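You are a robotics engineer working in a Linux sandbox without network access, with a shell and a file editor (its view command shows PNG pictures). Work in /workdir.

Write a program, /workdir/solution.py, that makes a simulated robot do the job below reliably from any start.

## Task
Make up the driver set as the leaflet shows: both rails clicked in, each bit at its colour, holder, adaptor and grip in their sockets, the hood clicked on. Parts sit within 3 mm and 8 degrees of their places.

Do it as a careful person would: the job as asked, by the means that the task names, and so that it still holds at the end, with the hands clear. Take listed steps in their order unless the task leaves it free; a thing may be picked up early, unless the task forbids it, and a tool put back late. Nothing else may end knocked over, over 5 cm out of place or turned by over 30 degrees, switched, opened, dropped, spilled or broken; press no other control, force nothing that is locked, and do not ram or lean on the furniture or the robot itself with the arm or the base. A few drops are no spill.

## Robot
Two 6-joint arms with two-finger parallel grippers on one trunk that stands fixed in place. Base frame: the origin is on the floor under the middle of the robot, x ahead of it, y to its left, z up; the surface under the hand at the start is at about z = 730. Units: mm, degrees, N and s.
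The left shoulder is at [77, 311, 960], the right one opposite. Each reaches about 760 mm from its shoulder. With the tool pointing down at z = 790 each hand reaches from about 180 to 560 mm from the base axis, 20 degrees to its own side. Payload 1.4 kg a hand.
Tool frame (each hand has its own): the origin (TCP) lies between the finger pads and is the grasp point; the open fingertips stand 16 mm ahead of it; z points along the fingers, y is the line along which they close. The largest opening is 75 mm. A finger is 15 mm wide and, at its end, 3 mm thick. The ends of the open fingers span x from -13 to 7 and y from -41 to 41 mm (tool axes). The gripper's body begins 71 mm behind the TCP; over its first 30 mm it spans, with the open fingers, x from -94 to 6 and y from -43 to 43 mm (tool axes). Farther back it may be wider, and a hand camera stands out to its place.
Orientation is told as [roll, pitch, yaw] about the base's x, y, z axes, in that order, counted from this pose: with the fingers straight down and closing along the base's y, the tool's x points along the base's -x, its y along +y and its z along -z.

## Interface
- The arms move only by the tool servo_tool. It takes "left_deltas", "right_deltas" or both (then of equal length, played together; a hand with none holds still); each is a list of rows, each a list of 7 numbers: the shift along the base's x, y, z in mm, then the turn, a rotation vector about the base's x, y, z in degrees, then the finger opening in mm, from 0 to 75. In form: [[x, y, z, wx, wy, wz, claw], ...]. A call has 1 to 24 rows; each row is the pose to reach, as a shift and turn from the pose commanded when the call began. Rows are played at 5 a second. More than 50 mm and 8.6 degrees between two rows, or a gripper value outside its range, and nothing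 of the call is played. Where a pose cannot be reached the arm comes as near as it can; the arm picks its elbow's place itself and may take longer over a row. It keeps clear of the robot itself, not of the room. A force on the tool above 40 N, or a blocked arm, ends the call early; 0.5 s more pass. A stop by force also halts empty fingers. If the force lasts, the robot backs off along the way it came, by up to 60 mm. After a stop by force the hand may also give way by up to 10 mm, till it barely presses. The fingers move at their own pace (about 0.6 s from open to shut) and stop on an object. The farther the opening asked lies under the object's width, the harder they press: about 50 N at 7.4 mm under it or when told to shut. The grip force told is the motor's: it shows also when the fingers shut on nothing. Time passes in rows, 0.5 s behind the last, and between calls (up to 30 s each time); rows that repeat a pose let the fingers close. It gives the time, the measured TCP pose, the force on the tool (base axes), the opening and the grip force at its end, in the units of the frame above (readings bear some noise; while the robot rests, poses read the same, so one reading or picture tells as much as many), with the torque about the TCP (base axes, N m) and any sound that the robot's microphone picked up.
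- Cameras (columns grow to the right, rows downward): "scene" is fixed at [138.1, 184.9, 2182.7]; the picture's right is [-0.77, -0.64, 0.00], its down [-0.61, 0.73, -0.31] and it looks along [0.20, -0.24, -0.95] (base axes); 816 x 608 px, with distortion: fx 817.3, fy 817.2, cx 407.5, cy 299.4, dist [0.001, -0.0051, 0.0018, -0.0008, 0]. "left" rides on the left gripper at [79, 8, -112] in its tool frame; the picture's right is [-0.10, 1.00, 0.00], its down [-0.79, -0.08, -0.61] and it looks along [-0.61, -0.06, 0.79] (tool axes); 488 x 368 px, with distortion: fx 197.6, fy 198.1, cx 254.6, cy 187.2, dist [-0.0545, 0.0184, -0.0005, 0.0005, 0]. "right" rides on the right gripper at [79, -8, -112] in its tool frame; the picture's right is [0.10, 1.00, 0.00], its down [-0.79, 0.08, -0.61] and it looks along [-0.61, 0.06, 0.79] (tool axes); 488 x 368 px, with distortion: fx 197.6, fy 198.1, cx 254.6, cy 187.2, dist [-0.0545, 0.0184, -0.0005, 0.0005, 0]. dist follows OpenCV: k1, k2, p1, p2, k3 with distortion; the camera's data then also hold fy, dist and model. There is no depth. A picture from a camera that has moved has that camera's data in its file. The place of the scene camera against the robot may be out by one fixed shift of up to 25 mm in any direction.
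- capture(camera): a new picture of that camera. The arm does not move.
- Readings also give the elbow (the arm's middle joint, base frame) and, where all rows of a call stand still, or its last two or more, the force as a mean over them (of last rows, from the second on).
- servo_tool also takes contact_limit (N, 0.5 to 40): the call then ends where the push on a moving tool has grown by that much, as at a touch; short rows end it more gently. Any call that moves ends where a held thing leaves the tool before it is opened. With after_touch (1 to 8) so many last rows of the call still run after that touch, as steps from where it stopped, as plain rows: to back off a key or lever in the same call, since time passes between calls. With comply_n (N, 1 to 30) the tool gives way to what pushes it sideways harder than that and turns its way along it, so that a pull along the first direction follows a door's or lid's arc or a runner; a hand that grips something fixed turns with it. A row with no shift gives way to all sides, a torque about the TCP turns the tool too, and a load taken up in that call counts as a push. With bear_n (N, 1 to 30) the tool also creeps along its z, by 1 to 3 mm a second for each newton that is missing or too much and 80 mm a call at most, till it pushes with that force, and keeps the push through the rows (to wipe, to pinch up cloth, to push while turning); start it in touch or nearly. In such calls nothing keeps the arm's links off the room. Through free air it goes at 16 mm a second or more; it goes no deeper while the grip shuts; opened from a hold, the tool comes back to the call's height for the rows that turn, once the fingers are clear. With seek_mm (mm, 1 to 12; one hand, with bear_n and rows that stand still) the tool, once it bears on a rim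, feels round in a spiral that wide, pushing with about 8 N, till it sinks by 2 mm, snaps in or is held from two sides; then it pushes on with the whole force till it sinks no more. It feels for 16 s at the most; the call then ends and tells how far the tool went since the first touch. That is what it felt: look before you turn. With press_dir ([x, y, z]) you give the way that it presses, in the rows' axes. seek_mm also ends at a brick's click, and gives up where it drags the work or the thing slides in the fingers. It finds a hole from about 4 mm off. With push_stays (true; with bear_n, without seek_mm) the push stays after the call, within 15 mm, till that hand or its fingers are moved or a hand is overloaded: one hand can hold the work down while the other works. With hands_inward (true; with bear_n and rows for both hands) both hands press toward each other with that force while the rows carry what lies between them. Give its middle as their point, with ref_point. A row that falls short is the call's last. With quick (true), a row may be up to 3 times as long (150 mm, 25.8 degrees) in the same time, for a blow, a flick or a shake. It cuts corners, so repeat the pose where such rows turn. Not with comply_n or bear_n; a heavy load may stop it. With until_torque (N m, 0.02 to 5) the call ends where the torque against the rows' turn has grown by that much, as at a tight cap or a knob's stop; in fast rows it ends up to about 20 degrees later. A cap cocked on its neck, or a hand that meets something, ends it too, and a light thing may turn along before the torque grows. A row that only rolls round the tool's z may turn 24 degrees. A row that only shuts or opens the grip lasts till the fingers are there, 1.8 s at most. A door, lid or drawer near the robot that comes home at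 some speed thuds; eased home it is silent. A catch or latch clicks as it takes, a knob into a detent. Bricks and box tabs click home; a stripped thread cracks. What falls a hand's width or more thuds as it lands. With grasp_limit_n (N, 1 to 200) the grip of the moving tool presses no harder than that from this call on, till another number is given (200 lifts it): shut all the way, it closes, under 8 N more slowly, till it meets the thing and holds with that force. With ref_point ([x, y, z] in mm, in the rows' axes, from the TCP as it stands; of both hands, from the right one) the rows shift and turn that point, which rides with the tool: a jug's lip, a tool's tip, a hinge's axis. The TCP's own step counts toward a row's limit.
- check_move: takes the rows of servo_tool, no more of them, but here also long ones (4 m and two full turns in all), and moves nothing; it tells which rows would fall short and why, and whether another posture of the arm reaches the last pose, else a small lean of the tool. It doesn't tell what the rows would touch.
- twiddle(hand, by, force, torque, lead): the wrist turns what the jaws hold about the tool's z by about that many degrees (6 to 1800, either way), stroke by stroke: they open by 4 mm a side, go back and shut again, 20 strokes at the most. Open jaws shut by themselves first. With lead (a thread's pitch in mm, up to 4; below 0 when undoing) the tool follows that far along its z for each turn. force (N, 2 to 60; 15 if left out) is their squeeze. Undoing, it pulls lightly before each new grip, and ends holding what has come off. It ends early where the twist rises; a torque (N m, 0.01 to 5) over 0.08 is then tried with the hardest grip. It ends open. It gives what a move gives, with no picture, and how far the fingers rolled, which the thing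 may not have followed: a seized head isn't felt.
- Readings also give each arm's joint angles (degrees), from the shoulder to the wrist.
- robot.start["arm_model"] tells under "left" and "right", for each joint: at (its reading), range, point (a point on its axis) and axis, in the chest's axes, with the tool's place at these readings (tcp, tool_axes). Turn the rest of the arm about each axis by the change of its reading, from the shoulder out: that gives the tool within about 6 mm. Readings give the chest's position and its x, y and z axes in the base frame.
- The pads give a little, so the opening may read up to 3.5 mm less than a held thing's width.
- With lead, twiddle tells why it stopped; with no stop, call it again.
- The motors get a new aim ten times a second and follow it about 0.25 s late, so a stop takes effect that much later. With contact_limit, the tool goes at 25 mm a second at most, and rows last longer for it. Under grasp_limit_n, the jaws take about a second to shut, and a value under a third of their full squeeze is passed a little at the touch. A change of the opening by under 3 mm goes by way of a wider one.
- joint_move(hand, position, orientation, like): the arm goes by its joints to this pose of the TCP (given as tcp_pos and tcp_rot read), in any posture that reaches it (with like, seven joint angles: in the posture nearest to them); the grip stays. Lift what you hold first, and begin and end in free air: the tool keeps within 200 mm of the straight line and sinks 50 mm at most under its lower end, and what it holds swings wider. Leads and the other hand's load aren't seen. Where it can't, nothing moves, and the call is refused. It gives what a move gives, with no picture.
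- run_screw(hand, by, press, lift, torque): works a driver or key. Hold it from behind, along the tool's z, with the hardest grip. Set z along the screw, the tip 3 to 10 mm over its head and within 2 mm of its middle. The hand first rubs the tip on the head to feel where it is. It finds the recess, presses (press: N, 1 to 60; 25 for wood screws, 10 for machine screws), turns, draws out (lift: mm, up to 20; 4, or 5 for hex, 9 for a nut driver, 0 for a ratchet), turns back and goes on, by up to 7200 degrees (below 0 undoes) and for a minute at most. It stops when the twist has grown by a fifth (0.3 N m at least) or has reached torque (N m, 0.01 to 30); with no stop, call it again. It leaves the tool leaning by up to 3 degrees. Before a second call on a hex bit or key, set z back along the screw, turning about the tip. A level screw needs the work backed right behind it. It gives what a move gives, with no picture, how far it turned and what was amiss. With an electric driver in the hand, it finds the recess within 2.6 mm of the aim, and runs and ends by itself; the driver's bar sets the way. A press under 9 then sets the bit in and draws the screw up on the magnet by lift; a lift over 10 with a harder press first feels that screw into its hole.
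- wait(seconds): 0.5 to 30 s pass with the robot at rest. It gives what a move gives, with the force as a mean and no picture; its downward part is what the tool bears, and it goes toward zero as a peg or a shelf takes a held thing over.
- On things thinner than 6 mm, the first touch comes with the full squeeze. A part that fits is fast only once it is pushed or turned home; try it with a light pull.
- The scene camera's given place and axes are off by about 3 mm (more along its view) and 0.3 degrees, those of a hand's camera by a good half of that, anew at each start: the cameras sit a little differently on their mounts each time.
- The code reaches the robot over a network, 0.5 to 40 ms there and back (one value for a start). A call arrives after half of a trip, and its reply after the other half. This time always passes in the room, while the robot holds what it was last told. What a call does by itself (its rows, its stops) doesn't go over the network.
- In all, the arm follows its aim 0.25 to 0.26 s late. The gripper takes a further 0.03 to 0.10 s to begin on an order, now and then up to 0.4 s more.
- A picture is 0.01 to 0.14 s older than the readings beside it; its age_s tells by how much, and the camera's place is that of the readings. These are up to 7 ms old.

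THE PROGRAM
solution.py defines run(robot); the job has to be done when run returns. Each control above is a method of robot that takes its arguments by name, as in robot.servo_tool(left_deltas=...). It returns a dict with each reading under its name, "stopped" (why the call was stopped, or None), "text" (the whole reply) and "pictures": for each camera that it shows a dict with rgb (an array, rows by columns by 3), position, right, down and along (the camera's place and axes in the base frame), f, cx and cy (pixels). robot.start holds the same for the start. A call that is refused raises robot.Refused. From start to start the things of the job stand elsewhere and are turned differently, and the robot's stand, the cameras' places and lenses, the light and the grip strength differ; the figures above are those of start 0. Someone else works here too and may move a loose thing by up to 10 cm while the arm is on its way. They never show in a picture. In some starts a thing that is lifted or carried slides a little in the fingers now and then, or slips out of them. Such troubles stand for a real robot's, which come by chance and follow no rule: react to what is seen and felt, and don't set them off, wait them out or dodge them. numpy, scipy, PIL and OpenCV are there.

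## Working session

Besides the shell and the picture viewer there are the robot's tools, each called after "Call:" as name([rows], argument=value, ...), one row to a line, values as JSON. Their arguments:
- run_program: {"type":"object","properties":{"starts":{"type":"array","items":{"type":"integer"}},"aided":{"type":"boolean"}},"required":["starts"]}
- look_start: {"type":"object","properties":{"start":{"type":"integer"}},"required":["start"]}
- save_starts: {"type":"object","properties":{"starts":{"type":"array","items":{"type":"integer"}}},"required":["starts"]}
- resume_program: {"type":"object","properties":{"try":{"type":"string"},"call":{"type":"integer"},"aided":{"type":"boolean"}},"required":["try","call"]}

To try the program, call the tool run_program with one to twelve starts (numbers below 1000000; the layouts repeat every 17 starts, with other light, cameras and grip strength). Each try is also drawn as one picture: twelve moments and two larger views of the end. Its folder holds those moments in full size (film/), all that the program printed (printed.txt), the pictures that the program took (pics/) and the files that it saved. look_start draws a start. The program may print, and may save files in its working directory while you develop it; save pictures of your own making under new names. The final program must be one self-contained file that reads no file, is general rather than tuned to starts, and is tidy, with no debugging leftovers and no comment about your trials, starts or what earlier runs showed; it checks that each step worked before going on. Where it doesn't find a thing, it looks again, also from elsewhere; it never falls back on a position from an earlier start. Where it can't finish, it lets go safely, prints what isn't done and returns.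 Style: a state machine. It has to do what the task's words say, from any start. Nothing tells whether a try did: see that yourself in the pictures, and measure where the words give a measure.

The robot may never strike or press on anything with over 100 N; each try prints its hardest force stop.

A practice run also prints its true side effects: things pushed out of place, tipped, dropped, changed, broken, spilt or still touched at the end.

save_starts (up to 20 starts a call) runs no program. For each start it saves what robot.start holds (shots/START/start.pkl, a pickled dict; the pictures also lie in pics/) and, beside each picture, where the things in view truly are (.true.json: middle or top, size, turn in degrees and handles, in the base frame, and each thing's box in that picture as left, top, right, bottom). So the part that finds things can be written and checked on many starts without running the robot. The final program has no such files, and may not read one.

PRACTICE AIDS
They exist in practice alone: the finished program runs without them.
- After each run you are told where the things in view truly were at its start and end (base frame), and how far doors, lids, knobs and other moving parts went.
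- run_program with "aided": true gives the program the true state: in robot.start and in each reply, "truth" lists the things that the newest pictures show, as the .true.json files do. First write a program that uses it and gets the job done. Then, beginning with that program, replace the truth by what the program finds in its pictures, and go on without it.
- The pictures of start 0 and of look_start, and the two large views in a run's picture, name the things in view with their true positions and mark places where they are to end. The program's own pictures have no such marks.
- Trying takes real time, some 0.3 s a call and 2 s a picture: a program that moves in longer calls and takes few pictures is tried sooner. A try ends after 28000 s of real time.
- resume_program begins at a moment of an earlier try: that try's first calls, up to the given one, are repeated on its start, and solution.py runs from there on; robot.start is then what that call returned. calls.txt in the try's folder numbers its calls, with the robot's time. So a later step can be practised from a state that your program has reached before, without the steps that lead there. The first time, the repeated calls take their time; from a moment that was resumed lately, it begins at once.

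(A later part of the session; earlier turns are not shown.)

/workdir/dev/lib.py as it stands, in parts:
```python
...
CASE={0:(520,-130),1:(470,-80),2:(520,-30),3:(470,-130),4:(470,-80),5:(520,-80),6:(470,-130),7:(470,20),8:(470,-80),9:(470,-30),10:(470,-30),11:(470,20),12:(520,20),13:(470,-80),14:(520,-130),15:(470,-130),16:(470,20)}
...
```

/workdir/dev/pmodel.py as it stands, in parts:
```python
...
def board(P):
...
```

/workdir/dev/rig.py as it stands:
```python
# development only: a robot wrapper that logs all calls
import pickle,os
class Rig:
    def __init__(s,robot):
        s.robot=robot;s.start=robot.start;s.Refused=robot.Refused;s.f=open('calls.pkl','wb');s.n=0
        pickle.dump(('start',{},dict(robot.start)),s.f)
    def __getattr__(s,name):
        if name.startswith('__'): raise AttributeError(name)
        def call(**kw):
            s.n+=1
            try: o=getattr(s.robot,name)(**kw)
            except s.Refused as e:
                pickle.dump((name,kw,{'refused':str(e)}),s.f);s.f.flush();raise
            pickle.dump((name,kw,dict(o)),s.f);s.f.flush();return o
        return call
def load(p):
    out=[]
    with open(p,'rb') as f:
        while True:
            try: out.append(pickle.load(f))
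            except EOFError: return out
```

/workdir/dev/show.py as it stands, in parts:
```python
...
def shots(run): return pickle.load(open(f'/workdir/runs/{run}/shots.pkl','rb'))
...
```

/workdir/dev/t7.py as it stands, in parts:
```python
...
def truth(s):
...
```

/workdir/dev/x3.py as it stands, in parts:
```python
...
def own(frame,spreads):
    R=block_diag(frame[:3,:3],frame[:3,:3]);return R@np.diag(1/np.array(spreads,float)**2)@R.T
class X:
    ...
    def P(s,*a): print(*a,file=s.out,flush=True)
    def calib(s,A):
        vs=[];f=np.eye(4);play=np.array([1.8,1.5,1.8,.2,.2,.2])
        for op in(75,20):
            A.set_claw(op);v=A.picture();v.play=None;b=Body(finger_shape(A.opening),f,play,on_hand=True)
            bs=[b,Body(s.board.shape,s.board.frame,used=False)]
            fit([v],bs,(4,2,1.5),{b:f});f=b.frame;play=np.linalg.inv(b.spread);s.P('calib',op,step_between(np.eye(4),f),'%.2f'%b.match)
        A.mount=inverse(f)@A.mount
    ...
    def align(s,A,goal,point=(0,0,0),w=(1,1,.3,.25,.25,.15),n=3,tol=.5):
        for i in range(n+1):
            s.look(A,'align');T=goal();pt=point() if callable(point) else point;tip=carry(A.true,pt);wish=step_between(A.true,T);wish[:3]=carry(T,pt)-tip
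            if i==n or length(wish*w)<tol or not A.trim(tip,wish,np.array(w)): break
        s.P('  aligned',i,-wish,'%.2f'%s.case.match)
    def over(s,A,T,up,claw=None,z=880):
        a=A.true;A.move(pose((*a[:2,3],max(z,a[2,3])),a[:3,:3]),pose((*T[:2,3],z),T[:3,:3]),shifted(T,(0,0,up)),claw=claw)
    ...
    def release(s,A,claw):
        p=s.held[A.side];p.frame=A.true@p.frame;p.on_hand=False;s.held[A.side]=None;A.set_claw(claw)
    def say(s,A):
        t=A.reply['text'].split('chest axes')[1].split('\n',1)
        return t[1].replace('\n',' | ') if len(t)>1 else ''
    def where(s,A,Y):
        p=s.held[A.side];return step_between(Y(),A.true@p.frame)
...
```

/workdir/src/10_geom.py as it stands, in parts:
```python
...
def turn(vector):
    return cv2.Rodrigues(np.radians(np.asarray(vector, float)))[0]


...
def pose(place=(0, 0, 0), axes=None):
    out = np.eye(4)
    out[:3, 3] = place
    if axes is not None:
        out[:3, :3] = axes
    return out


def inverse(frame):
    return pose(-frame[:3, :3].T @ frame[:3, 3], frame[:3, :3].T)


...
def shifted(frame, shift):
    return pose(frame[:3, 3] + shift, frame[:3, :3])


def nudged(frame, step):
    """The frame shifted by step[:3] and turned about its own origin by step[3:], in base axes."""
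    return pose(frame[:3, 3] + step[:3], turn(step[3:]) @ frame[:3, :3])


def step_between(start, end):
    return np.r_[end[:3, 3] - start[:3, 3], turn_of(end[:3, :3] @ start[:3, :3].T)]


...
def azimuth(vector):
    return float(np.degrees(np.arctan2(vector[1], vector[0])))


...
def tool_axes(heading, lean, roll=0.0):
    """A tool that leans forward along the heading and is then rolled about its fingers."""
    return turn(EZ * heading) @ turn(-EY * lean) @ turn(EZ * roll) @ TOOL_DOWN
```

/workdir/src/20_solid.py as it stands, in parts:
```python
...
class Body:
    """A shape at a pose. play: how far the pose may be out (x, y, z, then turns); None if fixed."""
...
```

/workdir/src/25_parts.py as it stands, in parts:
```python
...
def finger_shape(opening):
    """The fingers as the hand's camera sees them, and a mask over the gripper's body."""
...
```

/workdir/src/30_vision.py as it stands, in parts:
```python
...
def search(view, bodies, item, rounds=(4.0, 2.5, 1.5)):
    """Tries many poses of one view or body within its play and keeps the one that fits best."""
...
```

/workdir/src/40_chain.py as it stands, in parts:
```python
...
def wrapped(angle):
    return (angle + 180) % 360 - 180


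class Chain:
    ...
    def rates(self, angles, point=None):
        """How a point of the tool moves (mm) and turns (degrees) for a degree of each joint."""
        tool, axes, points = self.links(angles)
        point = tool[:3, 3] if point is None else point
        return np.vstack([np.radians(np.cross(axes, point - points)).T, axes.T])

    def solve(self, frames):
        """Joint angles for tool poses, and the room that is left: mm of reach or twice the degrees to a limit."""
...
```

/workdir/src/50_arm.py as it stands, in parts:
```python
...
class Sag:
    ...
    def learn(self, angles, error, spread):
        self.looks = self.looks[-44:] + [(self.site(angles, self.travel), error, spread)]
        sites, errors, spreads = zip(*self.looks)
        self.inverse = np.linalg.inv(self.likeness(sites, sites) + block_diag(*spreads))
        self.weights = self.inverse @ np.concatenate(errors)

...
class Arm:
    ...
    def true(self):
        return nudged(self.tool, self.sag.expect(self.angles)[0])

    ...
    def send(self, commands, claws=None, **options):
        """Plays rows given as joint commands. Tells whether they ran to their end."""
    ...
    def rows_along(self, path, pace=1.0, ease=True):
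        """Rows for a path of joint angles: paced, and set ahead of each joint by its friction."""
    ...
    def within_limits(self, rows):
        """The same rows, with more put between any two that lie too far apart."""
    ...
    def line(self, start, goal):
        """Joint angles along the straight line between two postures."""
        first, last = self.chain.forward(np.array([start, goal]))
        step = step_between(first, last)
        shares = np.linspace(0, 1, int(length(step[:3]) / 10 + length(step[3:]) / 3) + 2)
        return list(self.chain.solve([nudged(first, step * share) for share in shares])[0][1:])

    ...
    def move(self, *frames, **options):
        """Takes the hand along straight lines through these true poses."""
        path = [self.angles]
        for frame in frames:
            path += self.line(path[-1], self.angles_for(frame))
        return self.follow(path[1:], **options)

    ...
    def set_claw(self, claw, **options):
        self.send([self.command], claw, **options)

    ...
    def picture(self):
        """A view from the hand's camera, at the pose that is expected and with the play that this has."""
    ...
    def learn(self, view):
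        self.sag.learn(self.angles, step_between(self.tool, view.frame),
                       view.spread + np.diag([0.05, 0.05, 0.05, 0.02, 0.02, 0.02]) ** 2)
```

View /workdir/start0/pics/000_scene.png

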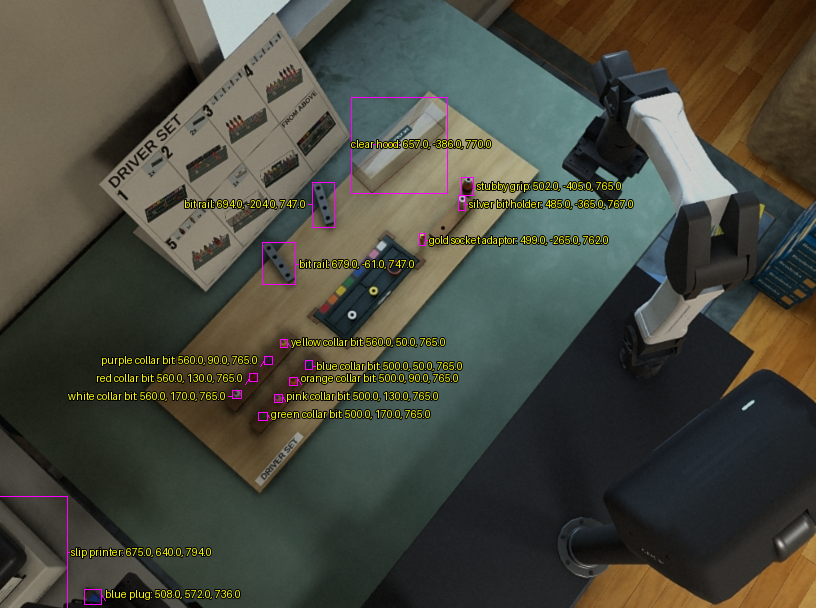

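```bash
cd /workdir; cat dev/show.py dev/ov.py dev/t7.py dev/mont.py; ls runs runs/009*; ls shots/0 shots/0/pics; python3 -c "
import json,glob
d=json.load(open(glob.glob('shots/0/pics/*scene*.true.json')[0]))
print(json.dumps(d)[:2500])"
```

```text
from lib import *
def shots(run): return pickle.load(open(f'/workdir/runs/{run}/shots.pkl','rb'))
def asview(s):
    v=View.__new__(View);v.image=s[2].astype(np.float32);v.f,v.centre,v.frame,v.mount=s[3:7];v.valid=np.zeros(v.image.shape[:2],bool);v.valid[12:-12,12:-12]=1;v.play=None;return v
def img(s,scale=2,crop=None,gamma=.7):
    im=(255*(s[2]/255)**gamma).astype(np.uint8)[::-1,::-1,::-1]
    if crop: im=im[crop[1]:crop[3],crop[0]:crop[2]]
    return cv2.resize(np.ascontiguousarray(im),None,fx=scale,fy=scale,interpolation=cv2.INTER_CUBIC)
if __name__=='__main__':
    S=shots(sys.argv[1])
    if len(sys.argv)==2: print([(i,s[0],round(s[8],2)) for i,s in enumerate(S)])
    else:
        ks=eval(sys.argv[2]);sc=float(sys.argv[3]);crop=eval(sys.argv[5]) if len(sys.argv)>5 else None
        mont([img(S[k],sc,crop) for k in ks],int(sys.argv[4]),1,'/workdir/v/a.png',[f'{k} {S[k][0]}' for k in ks])
def bodies(s,c):
    import x3
    sh=lambda n:rail_shape() if 'rail' in n else bit_shape(COLOURS[n]) if n in COLOURS else globals()[n+'_shape']()
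    return [Body(board_shape(),pose(c)),Body(case_shape(),s[10]),Body(finger_shape(s[7]),np.eye(4),on_hand=True)]+[Body(sh(n),f,on_hand=h) for n,f,h in s[9]]
from show import *
S=shots(sys.argv[1]);c=CASE[int(sys.argv[1].split('start')[1])%17]+(740,);ks=eval(sys.argv[2]);sc=int(sys.argv[3]);crop=eval(sys.argv[5])
mont([overlay(asview(S[k]),bodies(S[k],c),sc,crop) for k in ks],int(sys.argv[4]),1,'/workdir/v/a.png',[f'{k} {S[k][0]}' for k in ks])
from lib import *
def truth(s):
    T={}
    out=[]
    for c in('scene','left','right'):
        t=json.load(open(f'/workdir/shots/{s}/pics/000_{c}.true.json'))
        t=t if isinstance(t,list) else t.get('things',t)
        for x in t:
            if not any(y['name']==x['name'] and y['centre']==x['centre'] for y in out if 'centre' in y) and 'centre' in x: out.append(x)
    return out
def feas(C,T):
    q,e=C.solve(np.array(T),rounds=40);return (e<.5)&(q[:,2]>28)&(np.abs(q[:,5])<113)&(np.abs(q[:,3])<84)&(q[:,4]>8)&(q[:,4]<172),q
if __name__=='__main__':
  for s in range(17):
    st=pickle.load(open(f'/workdir/shots/{s}/start.pkl','rb'));CH={c:Chain(st,c) for c in('left','right')}
    cx,cy=CASE[s];line=[]
    things=[x for x in truth(s) if x['name'] in('bit rail','clear hood')]
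    things+=[dict(name='P+',centre=[cx+7,cy+47,752],yaw=90),dict(name='P-',centre=[cx+7,cy-47,752],yaw=90),dict(name='Hhood',centre=[cx-5,cy,775],yaw=90)]
    for x in things:
        hood='hood' in x['name'];res=[]
        for c in CH:
            T=[];K=[]
            for flip in(0,180):
              for u in((-40,0,40) if hood else (-20,0,20)):
                for lean in(-10,0,10,20,30,40,50):
                  for tilt in(0,10,-10,20,-20,30,-30,40,-40,50,-50,60,-60):
                    A=turn(EZ*(x['yaw']+flip));R=A@turn(EX*tilt)@turn(-EY*lean)@TOOL_DOWN
                    T.append(pose(np.array(x['centre'])+A[:,0]*u+EZ*(15 if hood else 10),R));K.append((abs(tilt),abs(lean),abs(u)))
            ok,q=feas(CH[c],T)
            res.append(c[0]+':'+(('%d/%d/%d'%min(k for k,o in zip(K,ok) if o)) if ok.any() else '-'))
        line.append('%s(%d,%d,%d%s) %s'%(x['name'][-4:],*x['centre'][:2],x['yaw'],'T' if x.get('tilt') else '',' '.join(res)))
    print(s,' | '.join(line))
import cv2,numpy as np,sys
def mont(ims,cols,scale=1,out='/workdir/v/m.png',labels=None,rot=False):
    ims=[cv2.resize(i,None,fx=scale,fy=scale,interpolation=cv2.INTER_CUBIC) if scale!=1 else i.copy() for i in ims]
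    if rot: ims=[np.ascontiguousarray(i[::-1,::-1]) for i in ims]
    h=max(i.shape[0] for i in ims);w=max(i.shape[1] for i in ims)
    rows=(len(ims)+cols-1)//cols
    M=np.zeros((rows*h,cols*w,3),np.uint8)
    for k,i in enumerate(ims):
        i=np.ascontiguousarray(i)
        if labels: cv2.putText(i,str(labels[k]),(4,16),0,0.55,(0,255,255),2)
        M[k//cols*h:k//cols*h+i.shape[0],k%cols*w:k%cols*w+i.shape[1]]=i
    cv2.imwrite(out,M)
runs:
002_start0
003_start1
003_start13
003_start3
003_start4
003_start6
003_start8
004_start1
004_start9
005_start1
006_start1
006_start5
007_start11
008_start11
009_start11

runs/009_start11:
calls.pkl
calls.txt
film
film.png
out.txt
pics
printed.txt
shots.pkl
solution.py
shots/0:
pics
start.pkl

shots/0/pics:
000_left.json
000_left.png
000_left.true.json
000_right.json
000_right.png
000_right.true.json
000_scene.json
000_scene.png
000_scene.true.json
{"time_s": 0.0, "things": [{"name": "red collar bit", "centre": [560.0, 130.0, 765.0], "size": [12.0, 12.0, 50.0], "yaw": -90.0, "tilt": 0, "foot_top_z": [740.0, 790.0], "box": [249, 373, 257, 381]}, {"name": "orange collar bit", "centre": [500.0, 90.0, 765.0], "size": [12.0, 12.0, 50.0], "yaw": -90.0, "tilt": 0, "foot_top_z": [740.0, 790.0], "box": [289, 377, 297, 385]}, {"name": "yellow collar bit", "centre": [560.0, 50.0, 765.0], "size": [12.0, 12.0, 50.0], "yaw": -90.0, "tilt": 0, "foot_top_z": [740.0, 790.0], "box": [280, 339, 287, 347]}, {"name": "green collar bit", "centre": [500.0, 170.0, 765.0], "size": [12.0, 12.0, 50.0], "yaw": -90.0, "tilt": 0, "foot_top_z": [740.0, 790.0], "box": [258, 412, 267, 420]}, {"name": "blue collar bit", "centre": [500.0, 50.0, 765.0], "size": [12.0, 12.0, 50.0], "yaw": -90.0, "tilt": 0, "foot_top_z": [740.0, 790.0], "box": [305, 360, 312, 369]},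 {"name": "purple collar bit", "centre": [560.0, 90.0, 765.0], "size": [12.0, 12.0, 50.0], "yaw": -90.0, "tilt": 0, "foot_top_z": [740.0, 790.0], "box": [264, 356, 272, 364]}, {"name": "pink collar bit", "centre": [500.0, 130.0, 765.0], "size": [12.0, 12.0, 50.0], "yaw": -90.0, "tilt": 0, "foot_top_z": [740.0, 790.0], "box": [274, 394, 282, 402]}, {"name": "white collar bit", "centre": [560.0, 170.0, 765.0], "size": [12.0, 12.0, 50.0], "yaw": -90.0, "tilt": 0, "foot_top_z": [740.0, 790.0], "box": [232, 390, 241, 398]}, {"name": "silver bit holder", "centre": [485.0, -365.0, 767.0], "size": [12.0, 12.0, 54.0], "yaw": -90.0, "tilt": 0, "foot_top_z": [740.0, 794.0], "box": [458, 195, 465, 210]}, {"name": "gold socket adaptor", "centre": [499.0, -265.0, 762.0], "size": [13.0, 13.0, 45.0], "yaw": 141.0, "tilt": 0, "foot_top_z": [740.0, 785.0], "box": [419, 233, 425, 245]}, {"name": "stubby grip", "centre": [502.0, -405.0, 765.0], "size": [20.0, 20.0, 50.0], "yaw": -43.0, "tilt": 0, "foot_top_z": [740.0, 790.0], "box": [461, 177, 473, 195]}, {"name": "bit rail", "centre": [679.0, -61.0, 747.0], "size": [88.0, 16.0, 14.0], "yaw": 165.0, "tilt": 0, "foot_top_z": [740.0, 754.0], "box": [262, 242, 295, 284]}, {"name": "bit rail", "centre": [694.0, -204.0, 747.0], "size": [88.0, 16.0, 14.0], "yaw": 148.0, "tilt": 0, "foot_top_z": [740.0, 754.0], "box": [312, 182, 334, 227]}, {"name": "clear hood", "centre": [657.0, -386.0, 770.0], "size": [200.0, 58.0, 60.0], "yaw": -97.0, "tilt": 0, "foot_top_z": [740.0, 800.0], "box": [351, 97, 447, 193]}, {"name": "blue plug", "centre": [508.0, 572.0,
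```

```bash
cd /workdir/dev; cat > t12.py <<'E'
from t7 import *
for s in range(17):
    T=truth(s);cx,cy=CASE[s]
    o=[]
    for x in T:
        n=x['name']
        if n in('bit rail','clear hood','gold socket adaptor','stubby grip') or 'leaflet' in n:
            o.append('%s(%d,%d,z%d,%d%s)'%(n.split()[-1][:4],x['centre'][0]-cx,x['centre'][1]-cy,x['foot_top_z'][0]-740,x['yaw'],',T%d'%x['tilt'] if x.get('tilt') else ''))
    print(s,CASE[s],' '.join(o))
print(set(x['name'] for s in range(17) for x in truth(s)))
print([x for x in truth(1) if 'leaf' in x['name'] or 'case' in x['name'] or 'board' in x['name']])
E
python3 t12.py
```

```text
0 (520, -130) adap(-21,-135,z0,141) grip(-18,-275,z0,-43) rail(159,69,z0,165) rail(174,-74,z0,148) hood(137,-256,z0,-97)
1 (470, -80) adap(-114,-198,z-10,-84) grip(-58,-284,z0,132) rail(175,22,z0,115) rail(124,-117,z0,99) hood(60,-255,z0,-90)
2 (520, -30) adap(-109,-107,z-10,133) grip(-119,-301,z-10,-176) rail(143,37,z0,-8) rail(102,-20,z0,-19) hood(41,-268,z0,-73)
3 (470, -130) adap(-70,-213,z0,88) grip(-76,-337,z0,48) rail(103,82,z0,-105) rail(157,-64,z0,-168) hood(108,-270,z0,150)
4 (470, -80) adap(-65,-184,z0,-170) grip(-105,-427,z-14,1,T90) rail(100,60,z0,-90) rail(169,-143,z0,40) hood(33,-365,z0,83)
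5 (520, -80) adap(-134,-200,z-10,68) grip(-80,-344,z0,-9) rail(154,65,z0,30) rail(147,-156,z0,-88) hood(56,-238,z0,-105)
6 (470, -130) adap(-95,-96,z0,-145) grip(6,-313,z0,98) rail(129,156,z0,125) rail(126,-50,z0,165) hood(60,-255,z0,-90)
7 (470, 20) adap(-57,-193,z0,-117) grip(-33,-430,z-12,-2,T90) rail(174,55,z0,66) rail(150,-126,z0,58) hood(117,-303,z0,-46)
8 (470, -80) adap(-13,-151,z0,-36) grip(-91,-328,z0,50) rail(203,59,z-10,-92,T90) rail(135,-38,z0,-56) hood(60,-255,z0,-90)
9 (470, -30) adap(-56,-205,z0,89) grip(-2,-379,z0,-9) rail(144,98,z0,159) rail(148,-16,z0,7) hood(89,-282,z0,-70)
10 (470, -30) adap(-56,-182,z0,146) grip(15,-395,z0,3) rail(168,70,z0,0) rail(149,-163,z0,94) hood(126,-308,z0,2)
11 (470, 20) adap(-79,-117,z0,104) grip(-81,-324,z0,-168) rail(102,104,z0,-131) rail(123,-82,z0,-22) hood(86,-278,z0,-48)
12 (520, 20) adap(-57,-172,z0,39) grip(15,-376,z0,-14) rail(169,84,z0,-113) rail(166,-88,z0,32) hood(117,-257,z0,179)
13 (470, -80) adap(2,-190,z0,19) grip(-122,-303,z-10,115) rail(108,121,z0,-84) rail(119,-47,z0,-54) hood(72,-230,z0,80)
14 (520, -130) adap(-51,-132,z0,-38) grip(-42,-355,z0,-172) rail(208,17,z-10,-99,T90) rail(71,-27,z0,-91) hood(89,-202,z0,-14)
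15 (470, -130) adap(7,-158,z0,-147) grip(-80,-327,z0,102) rail(173,66,z0,-132) rail(193,-27,z-10,104,T19) hood(126,-236,z0,66)
16 (470, 20) adap(-65,-203,z0,144) grip(10,-322,z0,-69) rail(160,27,z0,-61) rail(115,-131,z0,129) hood(120,-288,z0,84)
{'purple collar bit', 'white collar bit', 'driver case', 'stubby grip', 'clear hood', 'gold socket adaptor', 'green collar bit', 'yellow collar bit', 'pink collar bit', 'bit rail', 'blue collar bit', 'orange collar bit', 'blue plug', 'slip printer', 'driver set board', 'silver bit holder', 'red collar bit'}
[{'name': 'driver case', 'centre': [470.0, -80.0, 749.0], 'size': [208.0, 82.0, 19.0], 'yaw': -90.0, 'tilt': 0, 'foot_top_z': [740.0, 759.0], 'box': [466, 309, 531, 403]}, {'name': 'driver set board', 'centre': [510.0, -80.0, 742.0], 'size': [800.0, 280.0, 24.0], 'yaw': -90.0, 'tilt': 0, 'foot_top_z': [730.0, 754.0], 'box': [284, 76, 731, 610]}]
```

```bash
cd /workdir; cat > dev/x4.py <<'E'
from x3 import *
STIFF=np.array([70,70,70,10,10,10.])
class Y(X):
    def look(s,A,tag='',free=None,play=None):
        v=A.picture();h=s.held[A.side]
        for b in s.parts.values(): b.play=None
        if free is not None: free.play=play
        bs=[s.board,s.case,Body(finger_shape(A.opening),np.eye(4),on_hand=True,used=False)]+[b for b in s.parts.values() if not b.on_hand or b is h]
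        pri={b:b.frame for b in bs+[v]}
        if h is not None: h.play=np.array([.25,.15,.25,.3,.5,.3]);pri[h]=h.anchor
        if np.trace(np.linalg.inv(v.play)[:3,:3])>12: search(v,bs,v)
        fit([v],bs,(4,2,1.5),pri)
        if s.board.match>.4 or s.case.match>.4: A.learn(v)
        else: s.P('LOST')
        s.shots.append((tag,A.side,v.image.astype(np.uint8),v.f,v.centre,v.frame,A.mount,A.opening,s.case.match,[(n,b.frame,b.on_hand) for n,b in s.parts.items() if b in bs],s.case.frame,s.robot.n));s.v=v
        return v
    def dump(s): pickle.dump(s.shots,open('shots.pkl','wb'))
    def pick(s,A,name,grasp,width,up=40,play=(1,1,.05,.1,.1,1),rise=55,**kw):
        p=s.parts[name];goal=lambda:grasp(p.frame)
        s.over(A,goal(),rise,claw=min(75,width+20));s.look(A,'over',p,play);A.move(goal(),pace=.4);s.look(A,'at',p,np.array(play)/2);s.align(A,goal,w=(.7,.7,.7,.25,.25,.15),tol=1.,n=2)
        A.set_claw(0,**kw);s.look(A,'closed',p,own(p.frame,(.7,.7,.05,1,1,1) if width!=16 and width<50 else (1,1,.05,.2,.2,1)));G=A.true
        p.frame=p.anchor=inverse(G)@p.frame;p.on_hand=True;s.held[A.side]=p;f=p.frame
        s.P('closed',name,A.opening,A.force,'inhand',f[:3,3],f[:3,2],'%.2f'%p.match)
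        A.move(shifted(G,(0,0,up)),pace=.4);s.look(A,'lifted');s.P('lifted',A.opening,step_between(f,p.frame),'%.2f'%p.match)
    def bias(s,A,pt,F):
        J=A.chain.rates(A.angles,pt);return np.degrees(np.degrees(J[:3].T@np.array(F,float))/1000/STIFF)
    def go(s,A,step,F,hold=2,pace=.08):
        """step of the held part's foot from where it is, with a downward force"""
        p=s.held[A.side];now=A.true@p.frame;T=nudged(now,np.array(step,float))@inverse(p.frame)
        q=A.chain.solve(T@inverse(A.true)@A.tool)[0]
        b=s.bias(A,now[:3,3],(0,0,-F));A.command=A.command-getattr(A,'b',0)
        rows=A.rows_along([A.angles]+A.line(A.angles,q),pace,ease=False);A.command=A.command+getattr(A,'b',0)
        rows+=[rows[-1]]*hold;old=getattr(A,'b',0*b);n=len(rows)
        rows=[r+old+(b-old)*min(1,(k+1)/(n-1)) for k,r in enumerate(rows)];A.b=b
        A.send(A.within_limits(rows))
    def relax(s,A): A.b=np.zeros(6);A.send(A.within_limits([A.angles]))
    def rep(s,A,Y,tag):
        s.look(A,tag);p=s.held[A.side];s.P('  ',len(s.shots)-1,tag,s.where(A,Y),'F',A.force,A.opening,'m %.2f %.2f'%(p.match,s.case.match),'slid',step_between(p.anchor,p.frame),s.say(A));return s.where(A,Y)
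    def bring(s,A,Y,depth,w,up=1.5):
        p=s.held[A.side];goal=lambda up:(lambda:shifted(Y(),(0,0,up))@inverse(p.frame))
        s.over(A,goal(0)(),depth+22,z=900);s.look(A,'above');A.move(goal(depth+up)(),pace=.4);s.align(A,goal(depth+up),lambda:p.frame[:3,3],w);s.P('N',s.robot.n)
    def leave(s,A,Y,claw,name):
        p=s.held[A.side];s.relax(A);s.release(A,claw);A.move(shifted(A.true,(0,0,45)),pace=.4);s.look(A,'after',p,own(p.frame,(1,1,1,2,2,2)));s.P('after',step_between(Y(),p.frame),'%.2f'%p.match,'case',step_between(s.board.frame,s.case.frame),s.truth(A,name));s.dump()
E
cat > solution.py <<'E'
import sys;sys.path.insert(0,'/workdir/dev')
from x4 import *
def run(robot):
    x=Y(robot);L,R,c,P=x.L,x.R,x.c,x.P;k=int(os.getcwd().split('start')[1])
    R.move(pose(c+(0,-130,150),tool_axes(25,15)));x.calib(R);x.look(R)
    W=(1,1,.3,.25,.25,.15)
    def peg(name,tname,G,depth,claw,twist):
        x.bring(R,G,depth,W);e=x.where(R,G)
        x.go(R,(-e[0],-e[1],-6,0,0,0),1);e=x.rep(R,G,'down')
        for i in range(6):
            if e[2]<depth-4.2: break
            if e[2]>depth-1: x.go(R,(-e[0]*1.5,-e[1]*1.5,-2,0,0,0),2);e=x.rep(R,G,'slide')
            else: x.go(R,(-e[0],-e[1],-2,0,0,twist),3);e=x.rep(R,G,'twist')
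        x.go(R,(-e[0],-e[1],-e[2]-1,0,0,0),3);e=x.rep(R,G,'deep')
        for F in(8,16): x.go(R,(0,0,-1,0,0,0),F);e=x.rep(R,G,'F%d'%F)
        x.leave(R,G,claw,tname)
    x.pick(R,'holder',lambda f:pose(f[:3,3]+(0,0,46),tool_axes(20,20)),12,play=(.4,.4,.05,1,1,.1))
    peg('holder','holder',lambda:x.case.frame@pose((SOCKET_X,60,PLATE),turn(EZ*-90)),13,22,10)
    x.parts['adaptor'].frame=pose(x.parts['adaptor'].frame[:3,3])
    x.pick(R,'adaptor',lambda f:pose(f[:3,3]+(0,0,36),tool_axes(10,20)),13,play=(1,1,.05,.1,.1,.1))
    peg('adaptor','adaptor',lambda:x.case.frame@pose((SOCKET_X,0,PLATE)),13,22,15)
    x.parts['grip'].frame=pose(x.parts['grip'].frame[:3,3])
    x.pick(R,'grip',lambda f:pose(f[:3,3]+(0,0,30 if k%2 else 45),tool_axes(0,15)),20,play=(1,1,.05,.1,.1,.1))
    peg('grip','stubby',lambda:x.case.frame@pose((SOCKET_X,-60,PLATE),turn(EZ*20)),11.6,30,0)
    h=x.parts['hood'];a=azimuth(h.frame[:3,0]);fl=0 if abs(wrapped(a-70))<90 else 180
    x.pick(R,'hood',lambda f:f@pose((0,0,48),tool_axes(fl,10))@pose((15,0,0)),58,up=80,rise=40)
    G=lambda:x.case.frame@pose((LIP_X,0,PLATE),turn(EZ*(90-fl)));P('hood yaw',a,90-fl)
    x.bring(R,G,6.2+(0),(1,1,.3,.6,1.2,1.5),up=3);e=x.where(R,G)
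    x.go(R,(*-e[:2],-6,*-e[3:]),1);e=x.rep(R,G,'down')
    for F in(3,6,10,16,24): x.go(R,(*-e[:2],-3,*-e[3:]),F);e=x.rep(R,G,'F%d'%F)
    x.leave(R,G,75,'hood')
E
grep -n "def over" -A2 dev/x3.py
```

```text
47:    def over(s,A,T,up,claw=None,z=880):
48-        a=A.true;A.move(pose((*a[:2,3],max(z,a[2,3])),a[:3,:3]),pose((*T[:2,3],z),T[:3,:3]),shifted(T,(0,0,up)),claw=claw)
49-    def pick(s,A,name,grasp,width,up=40,play=(1,1,.05,.1,.1,1),rise=55):
```

Call:
run_program(starts=[9,6,11,16], aided=true)

```text
start 9: the program crashed; ended at 0 s after 1 calls; force stops 0; side effects: none; picture: runs/010_start9/film.png
truly, at the start (base frame, mm): red collar bit middle [510.0, 230.0, 765.0], turned -90.0 degrees; orange collar bit middle [450.0, 190.0, 765.0], turned -90.0 degrees; yellow collar bit middle [510.0, 150.0, 765.0], turned -90.0 degrees; green collar bit middle [450.0, 270.0, 765.0], turned -90.0 degrees; blue collar bit middle [450.0, 150.0, 765.0], turned -90.0 degrees; purple collar bit middle [510.0, 190.0, 765.0], turned -90.0 degrees; pink collar bit middle [450.0, 230.0, 765.0], turned -90.0 degrees; white collar bit middle [510.0, 270.0, 765.0], turned -90.0 degrees; silver bit holder middle [435.0, -265.0, 767.0], turned -90.0 degrees; gold socket adaptor middle [414.0, -235.0, 762.0], turned 89.0 degrees; stubby grip middle [468.0, -409.0, 765.0], turned -9.0 degrees; bit rail middle [614.0, 68.0, 747.0], turned 159.0 degrees; bit rail middle [618.0, -46.0, 747.0], turned 7.0 degrees; clear hood middle [559.0, -312.0, 770.0], turned -70.0 degrees; driver case middle [470.0, -30.0, 749.0], turned -90.0 degrees; driver set board middle [510.0, -30.0, 742.0], turned -90.0 degrees
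truly, at the end (base frame, mm): red collar bit middle [510.0, 230.0, 765.0], turned -90.0 degrees; orange collar bit middle [450.0, 190.0, 765.0], turned -90.0 degrees; yellow collar bit middle [510.0, 150.0, 765.0], turned -90.0 degrees; green collar bit middle [450.0, 270.0, 765.0], turned -90.0 degrees; blue collar bit middle [450.0, 150.0, 765.0], turned -90.0 degrees; purple collar bit middle [510.0, 190.0, 765.0], turned -90.0 degrees; pink collar bit middle [450.0, 230.0, 765.0], turned -90.0 degrees; white collar bit middle [510.0, 270.0, 765.0], turned -90.0 degrees; silver bit holder middle [435.0, -265.0, 767.0], turned -90.0 degrees; gold socket adaptor middle [414.0, -235.0, 762.0], turned 89.0 degrees; stubby grip middle [468.0, -409.0, 765.0], turned -9.0 degrees; bit rail middle [614.0, 68.0, 747.0], turned 159.0 degrees; bit rail middle [618.0, -46.0, 747.0], turned 7.0 degrees; clear hood middle [559.0, -312.0, 770.0], turned -70.0 degrees; driver case middle [470.0, -30.0, 749.0], turned -90.0 degrees; driver set board middle [510.0, -30.0, 742.0], turned -90.0 degrees
Traceback (most recent call last):
  File "solution.py", line 5, in run
    R.move(pose(c+(0,-130,150),tool_axes(25,15)));x.calib(R);x.look(R)
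    ~~~~~~^^^^^^^^^^^^^^^^^^^^^^^^^^^^^^^^^^^^^^^
  File "/workdir/src/50_arm.py", line 153, in move
    return self.follow(path[1:], **options)
           ~~~~~~~~~~~^^^^^^^^^^^^^^^^^^^^^
  File "/workdir/src/50_arm.py", line 146, in follow
    return self.send(self.within_limits(rows), claw, **options)
           ~~~~~~~~~^^^^^^^^^^^^^^^^^^^^^^^^^^^^^^^^^^^^^^^^^^^
  File "/workdir/src/50_arm.py", line 101, in send
    self.take(self.robot.servo_tool(**{self.side + "_deltas": rows}, **options))
              ~~~~~~~~~~~~~~~~~~~~~^^^^^^^^^^^^^^^^^^^^^^^^^^^^^^^^^^^^^^^^^^^^
  File "/workdir/dev/rig.py", line 11, in call
    try: o=getattr(s.robot,name)(**kw)
           ~~~~~~~~~~~~~~~~~~~~~^^^^^^
Refused: 75.1 is not a number from 0 to 75

start 6: the program ran to its end; ended at 140 s after 142 calls; force stops 0; side effects: none; picture: runs/010_start6/film.png
truly, at the start (base frame, mm): red collar bit middle [510.0, 130.0, 765.0], turned -90.0 degrees; orange collar bit middle [450.0, 90.0, 765.0], turned -90.0 degrees; yellow collar bit middle [510.0, 50.0, 765.0], turned -90.0 degrees; green collar bit middle [450.0, 170.0, 765.0], turned -90.0 degrees; blue collar bit middle [450.0, 50.0, 765.0], turned -90.0 degrees; purple collar bit middle [510.0, 90.0, 765.0], turned -90.0 degrees; pink collar bit middle [450.0, 130.0, 765.0], turned -90.0 degrees; white collar bit middle [510.0, 170.0, 765.0], turned -90.0 degrees; silver bit holder middle [435.0, -365.0, 767.0], turned -90.0 degrees; gold socket adaptor middle [375.0, -226.0, 762.0], turned -145.0 degrees; stubby grip middle [476.0, -443.0, 765.0], turned 98.0 degrees; bit rail middle [599.0, 26.0, 747.0], turned 125.0 degrees; bit rail middle [596.0, -180.0, 747.0], turned 165.0 degrees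; clear hood middle [530.0, -385.0, 770.0], turned -90.0 degrees; driver case middle [470.0, -130.0, 749.0], turned -90.0 degrees; driver set board middle [510.0, -130.0, 742.0], turned -90.0 degrees
truly, at the end (base frame, mm): red collar bit middle [510.0, 130.0, 765.0], turned -90.0 degrees; orange collar bit middle [450.0, 90.0, 765.0], turned -90.0 degrees; yellow collar bit middle [510.0, 50.0, 765.0], turned -90.0 degrees; green collar bit middle [450.0, 170.0, 765.0], turned -90.0 degrees; blue collar bit middle [450.0, 50.0, 765.0], turned -90.0 degrees; purple collar bit middle [510.0, 90.0, 765.0], turned -90.0 degrees; pink collar bit middle [450.0, 130.0, 765.0], turned -90.0 degrees; white collar bit middle [510.0, 170.0, 765.0], turned -90.0 degrees; silver bit holder middle [453.0, -70.0, 773.0], turned -91.0 degrees; gold socket adaptor middle [452.0, -130.0, 768.0], turned -144.0 degrees; stubby grip middle [453.0, -190.0, 771.0], turned 118.0 degrees; bit rail middle [599.0, 26.0, 747.0], turned 125.0 degrees; bit rail middle [596.0, -180.0, 747.0], turned 165.0 degrees; clear hood middle [464.0, -130.0, 776.0], turned -90.0 degrees; driver case middle [469.0, -130.0, 749.0], turned -90.0 degrees; driver set board middle [510.0, -130.0, 742.0], turned -90.0 degrees

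start 11: the program ran to its end; ended at 146 s after 139 calls; force stops 0; side effects: none; picture: runs/010_start11/film.png
truly, at the start (base frame, mm): red collar bit middle [510.0, 280.0, 765.0], turned -90.0 degrees; orange collar bit middle [450.0, 240.0, 765.0], turned -90.0 degrees; yellow collar bit middle [510.0, 200.0, 765.0], turned -90.0 degrees; green collar bit middle [450.0, 320.0, 765.0], turned -90.0 degrees; blue collar bit middle [450.0, 200.0, 765.0], turned -90.0 degrees; purple collar bit middle [510.0, 240.0, 765.0], turned -90.0 degrees; pink collar bit middle [450.0, 280.0, 765.0], turned -90.0 degrees; white collar bit middle [510.0, 320.0, 765.0], turned -90.0 degrees; silver bit holder middle [435.0, -215.0, 767.0], turned -90.0 degrees; gold socket adaptor middle [391.0, -97.0, 762.0], turned 104.0 degrees; stubby grip middle [389.0, -304.0, 765.0], turned -168.0 degrees; bit rail middle [572.0, 124.0, 747.0], turned -131.0 degrees; bit rail middle [593.0, -62.0, 747.0], turned -22.0 degrees; clear hood middle [556.0, -258.0, 770.0], turned -48.0 degrees; driver case middle [470.0, 20.0, 749.0], turned -90.0 degrees; driver set board middle [510.0, 20.0, 742.0], turned -90.0 degrees
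truly, at the end (base frame, mm): red collar bit middle [510.0, 280.0, 765.0], turned -90.0 degrees; orange collar bit middle [450.0, 240.0, 765.0], turned -90.0 degrees; yellow collar bit middle [510.0, 200.0, 765.0], turned -90.0 degrees; green collar bit middle [450.0, 320.0, 765.0], turned -90.0 degrees; blue collar bit middle [450.0, 200.0, 765.0], turned -90.0 degrees; purple collar bit middle [510.0, 240.0, 765.0], turned -90.0 degrees; pink collar bit middle [450.0, 280.0, 765.0], turned -90.0 degrees; white collar bit middle [510.0, 320.0, 765.0], turned -90.0 degrees; silver bit holder middle [454.0, 79.0, 773.0], turned -92.0 degrees; gold socket adaptor middle [453.0, 19.0, 768.0], turned 102.0 degrees; stubby grip middle [453.0, -41.0, 771.0], turned -150.0 degrees; bit rail middle [572.0, 124.0, 747.0], turned -131.0 degrees; bit rail middle [593.0, -62.0, 747.0], turned -22.0 degrees; clear hood middle [465.0, 20.0, 783.0], turned -97.0 degrees; driver case middle [470.0, 19.0, 749.0], turned -90.0 degrees; driver set board middle [510.0, 20.0, 742.0], turned -90.0 degrees

start 16: the program ran to its end; ended at 145 s after 144 calls; force stops 1, the hardest at 40 N; side effects: none; picture: runs/010_start16/film.png
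truly, at the start (base frame, mm): red collar bit middle [510.0, 280.0, 765.0], turned -90.0 degrees; orange collar bit middle [450.0, 240.0, 765.0], turned -90.0 degrees; yellow collar bit middle [510.0, 200.0, 765.0], turned -90.0 degrees; green collar bit middle [450.0, 320.0, 765.0], turned -90.0 degrees; blue collar bit middle [450.0, 200.0, 765.0], turned -90.0 degrees; purple collar bit middle [510.0, 240.0, 765.0], turned -90.0 degrees; pink collar bit middle [450.0, 280.0, 765.0], turned -90.0 degrees; white collar bit middle [510.0, 320.0, 765.0], turned -90.0 degrees; silver bit holder middle [435.0, -215.0, 767.0], turned -90.0 degrees; gold socket adaptor middle [405.0, -183.0, 762.0], turned 144.0 degrees; stubby grip middle [480.0, -302.0, 765.0], turned -69.0 degrees; bit rail middle [630.0, 47.0, 747.0], turned -61.0 degrees; bit rail middle [585.0, -111.0, 747.0], turned 129.0 degrees; clear hood middle [590.0, -268.0, 770.0], turned 84.0 degrees; blue plug middle [458.0, 722.0, 736.0], turned -90.0 degrees; slip printer middle [625.0, 790.0, 794.0], turned -90.0 degrees
truly, at the end (base frame, mm): red collar bit middle [510.0, 280.0, 765.0], turned -90.0 degrees; orange collar bit middle [450.0, 240.0, 765.0], turned -90.0 degrees; yellow collar bit middle [510.0, 200.0, 765.0], turned -90.0 degrees; green collar bit middle [450.0, 320.0, 765.0], turned -90.0 degrees; blue collar bit middle [450.0, 200.0, 765.0], turned -90.0 degrees; purple collar bit middle [510.0, 240.0, 765.0], turned -90.0 degrees; pink collar bit middle [450.0, 280.0, 765.0], turned -90.0 degrees; white collar bit middle [510.0, 320.0, 765.0], turned -90.0 degrees; silver bit holder middle [454.0, 79.0, 773.0], turned -90.0 degrees; gold socket adaptor middle [453.0, 19.0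, 768.0], turned 147.0 degrees; stubby grip middle [454.0, -41.0, 771.0], turned -48.0 degrees; bit rail middle [630.0, 47.0, 747.0], turned -61.0 degrees; bit rail middle [585.0, -111.0, 747.0], turned 129.0 degrees; clear hood middle [465.0, 19.0, 777.0], turned 90.0 degrees; driver case middle [470.0, 19.0, 749.0], turned -90.0 degrees; driver set board middle [510.0, 20.0, 742.0], turned -90.0 degrees
```

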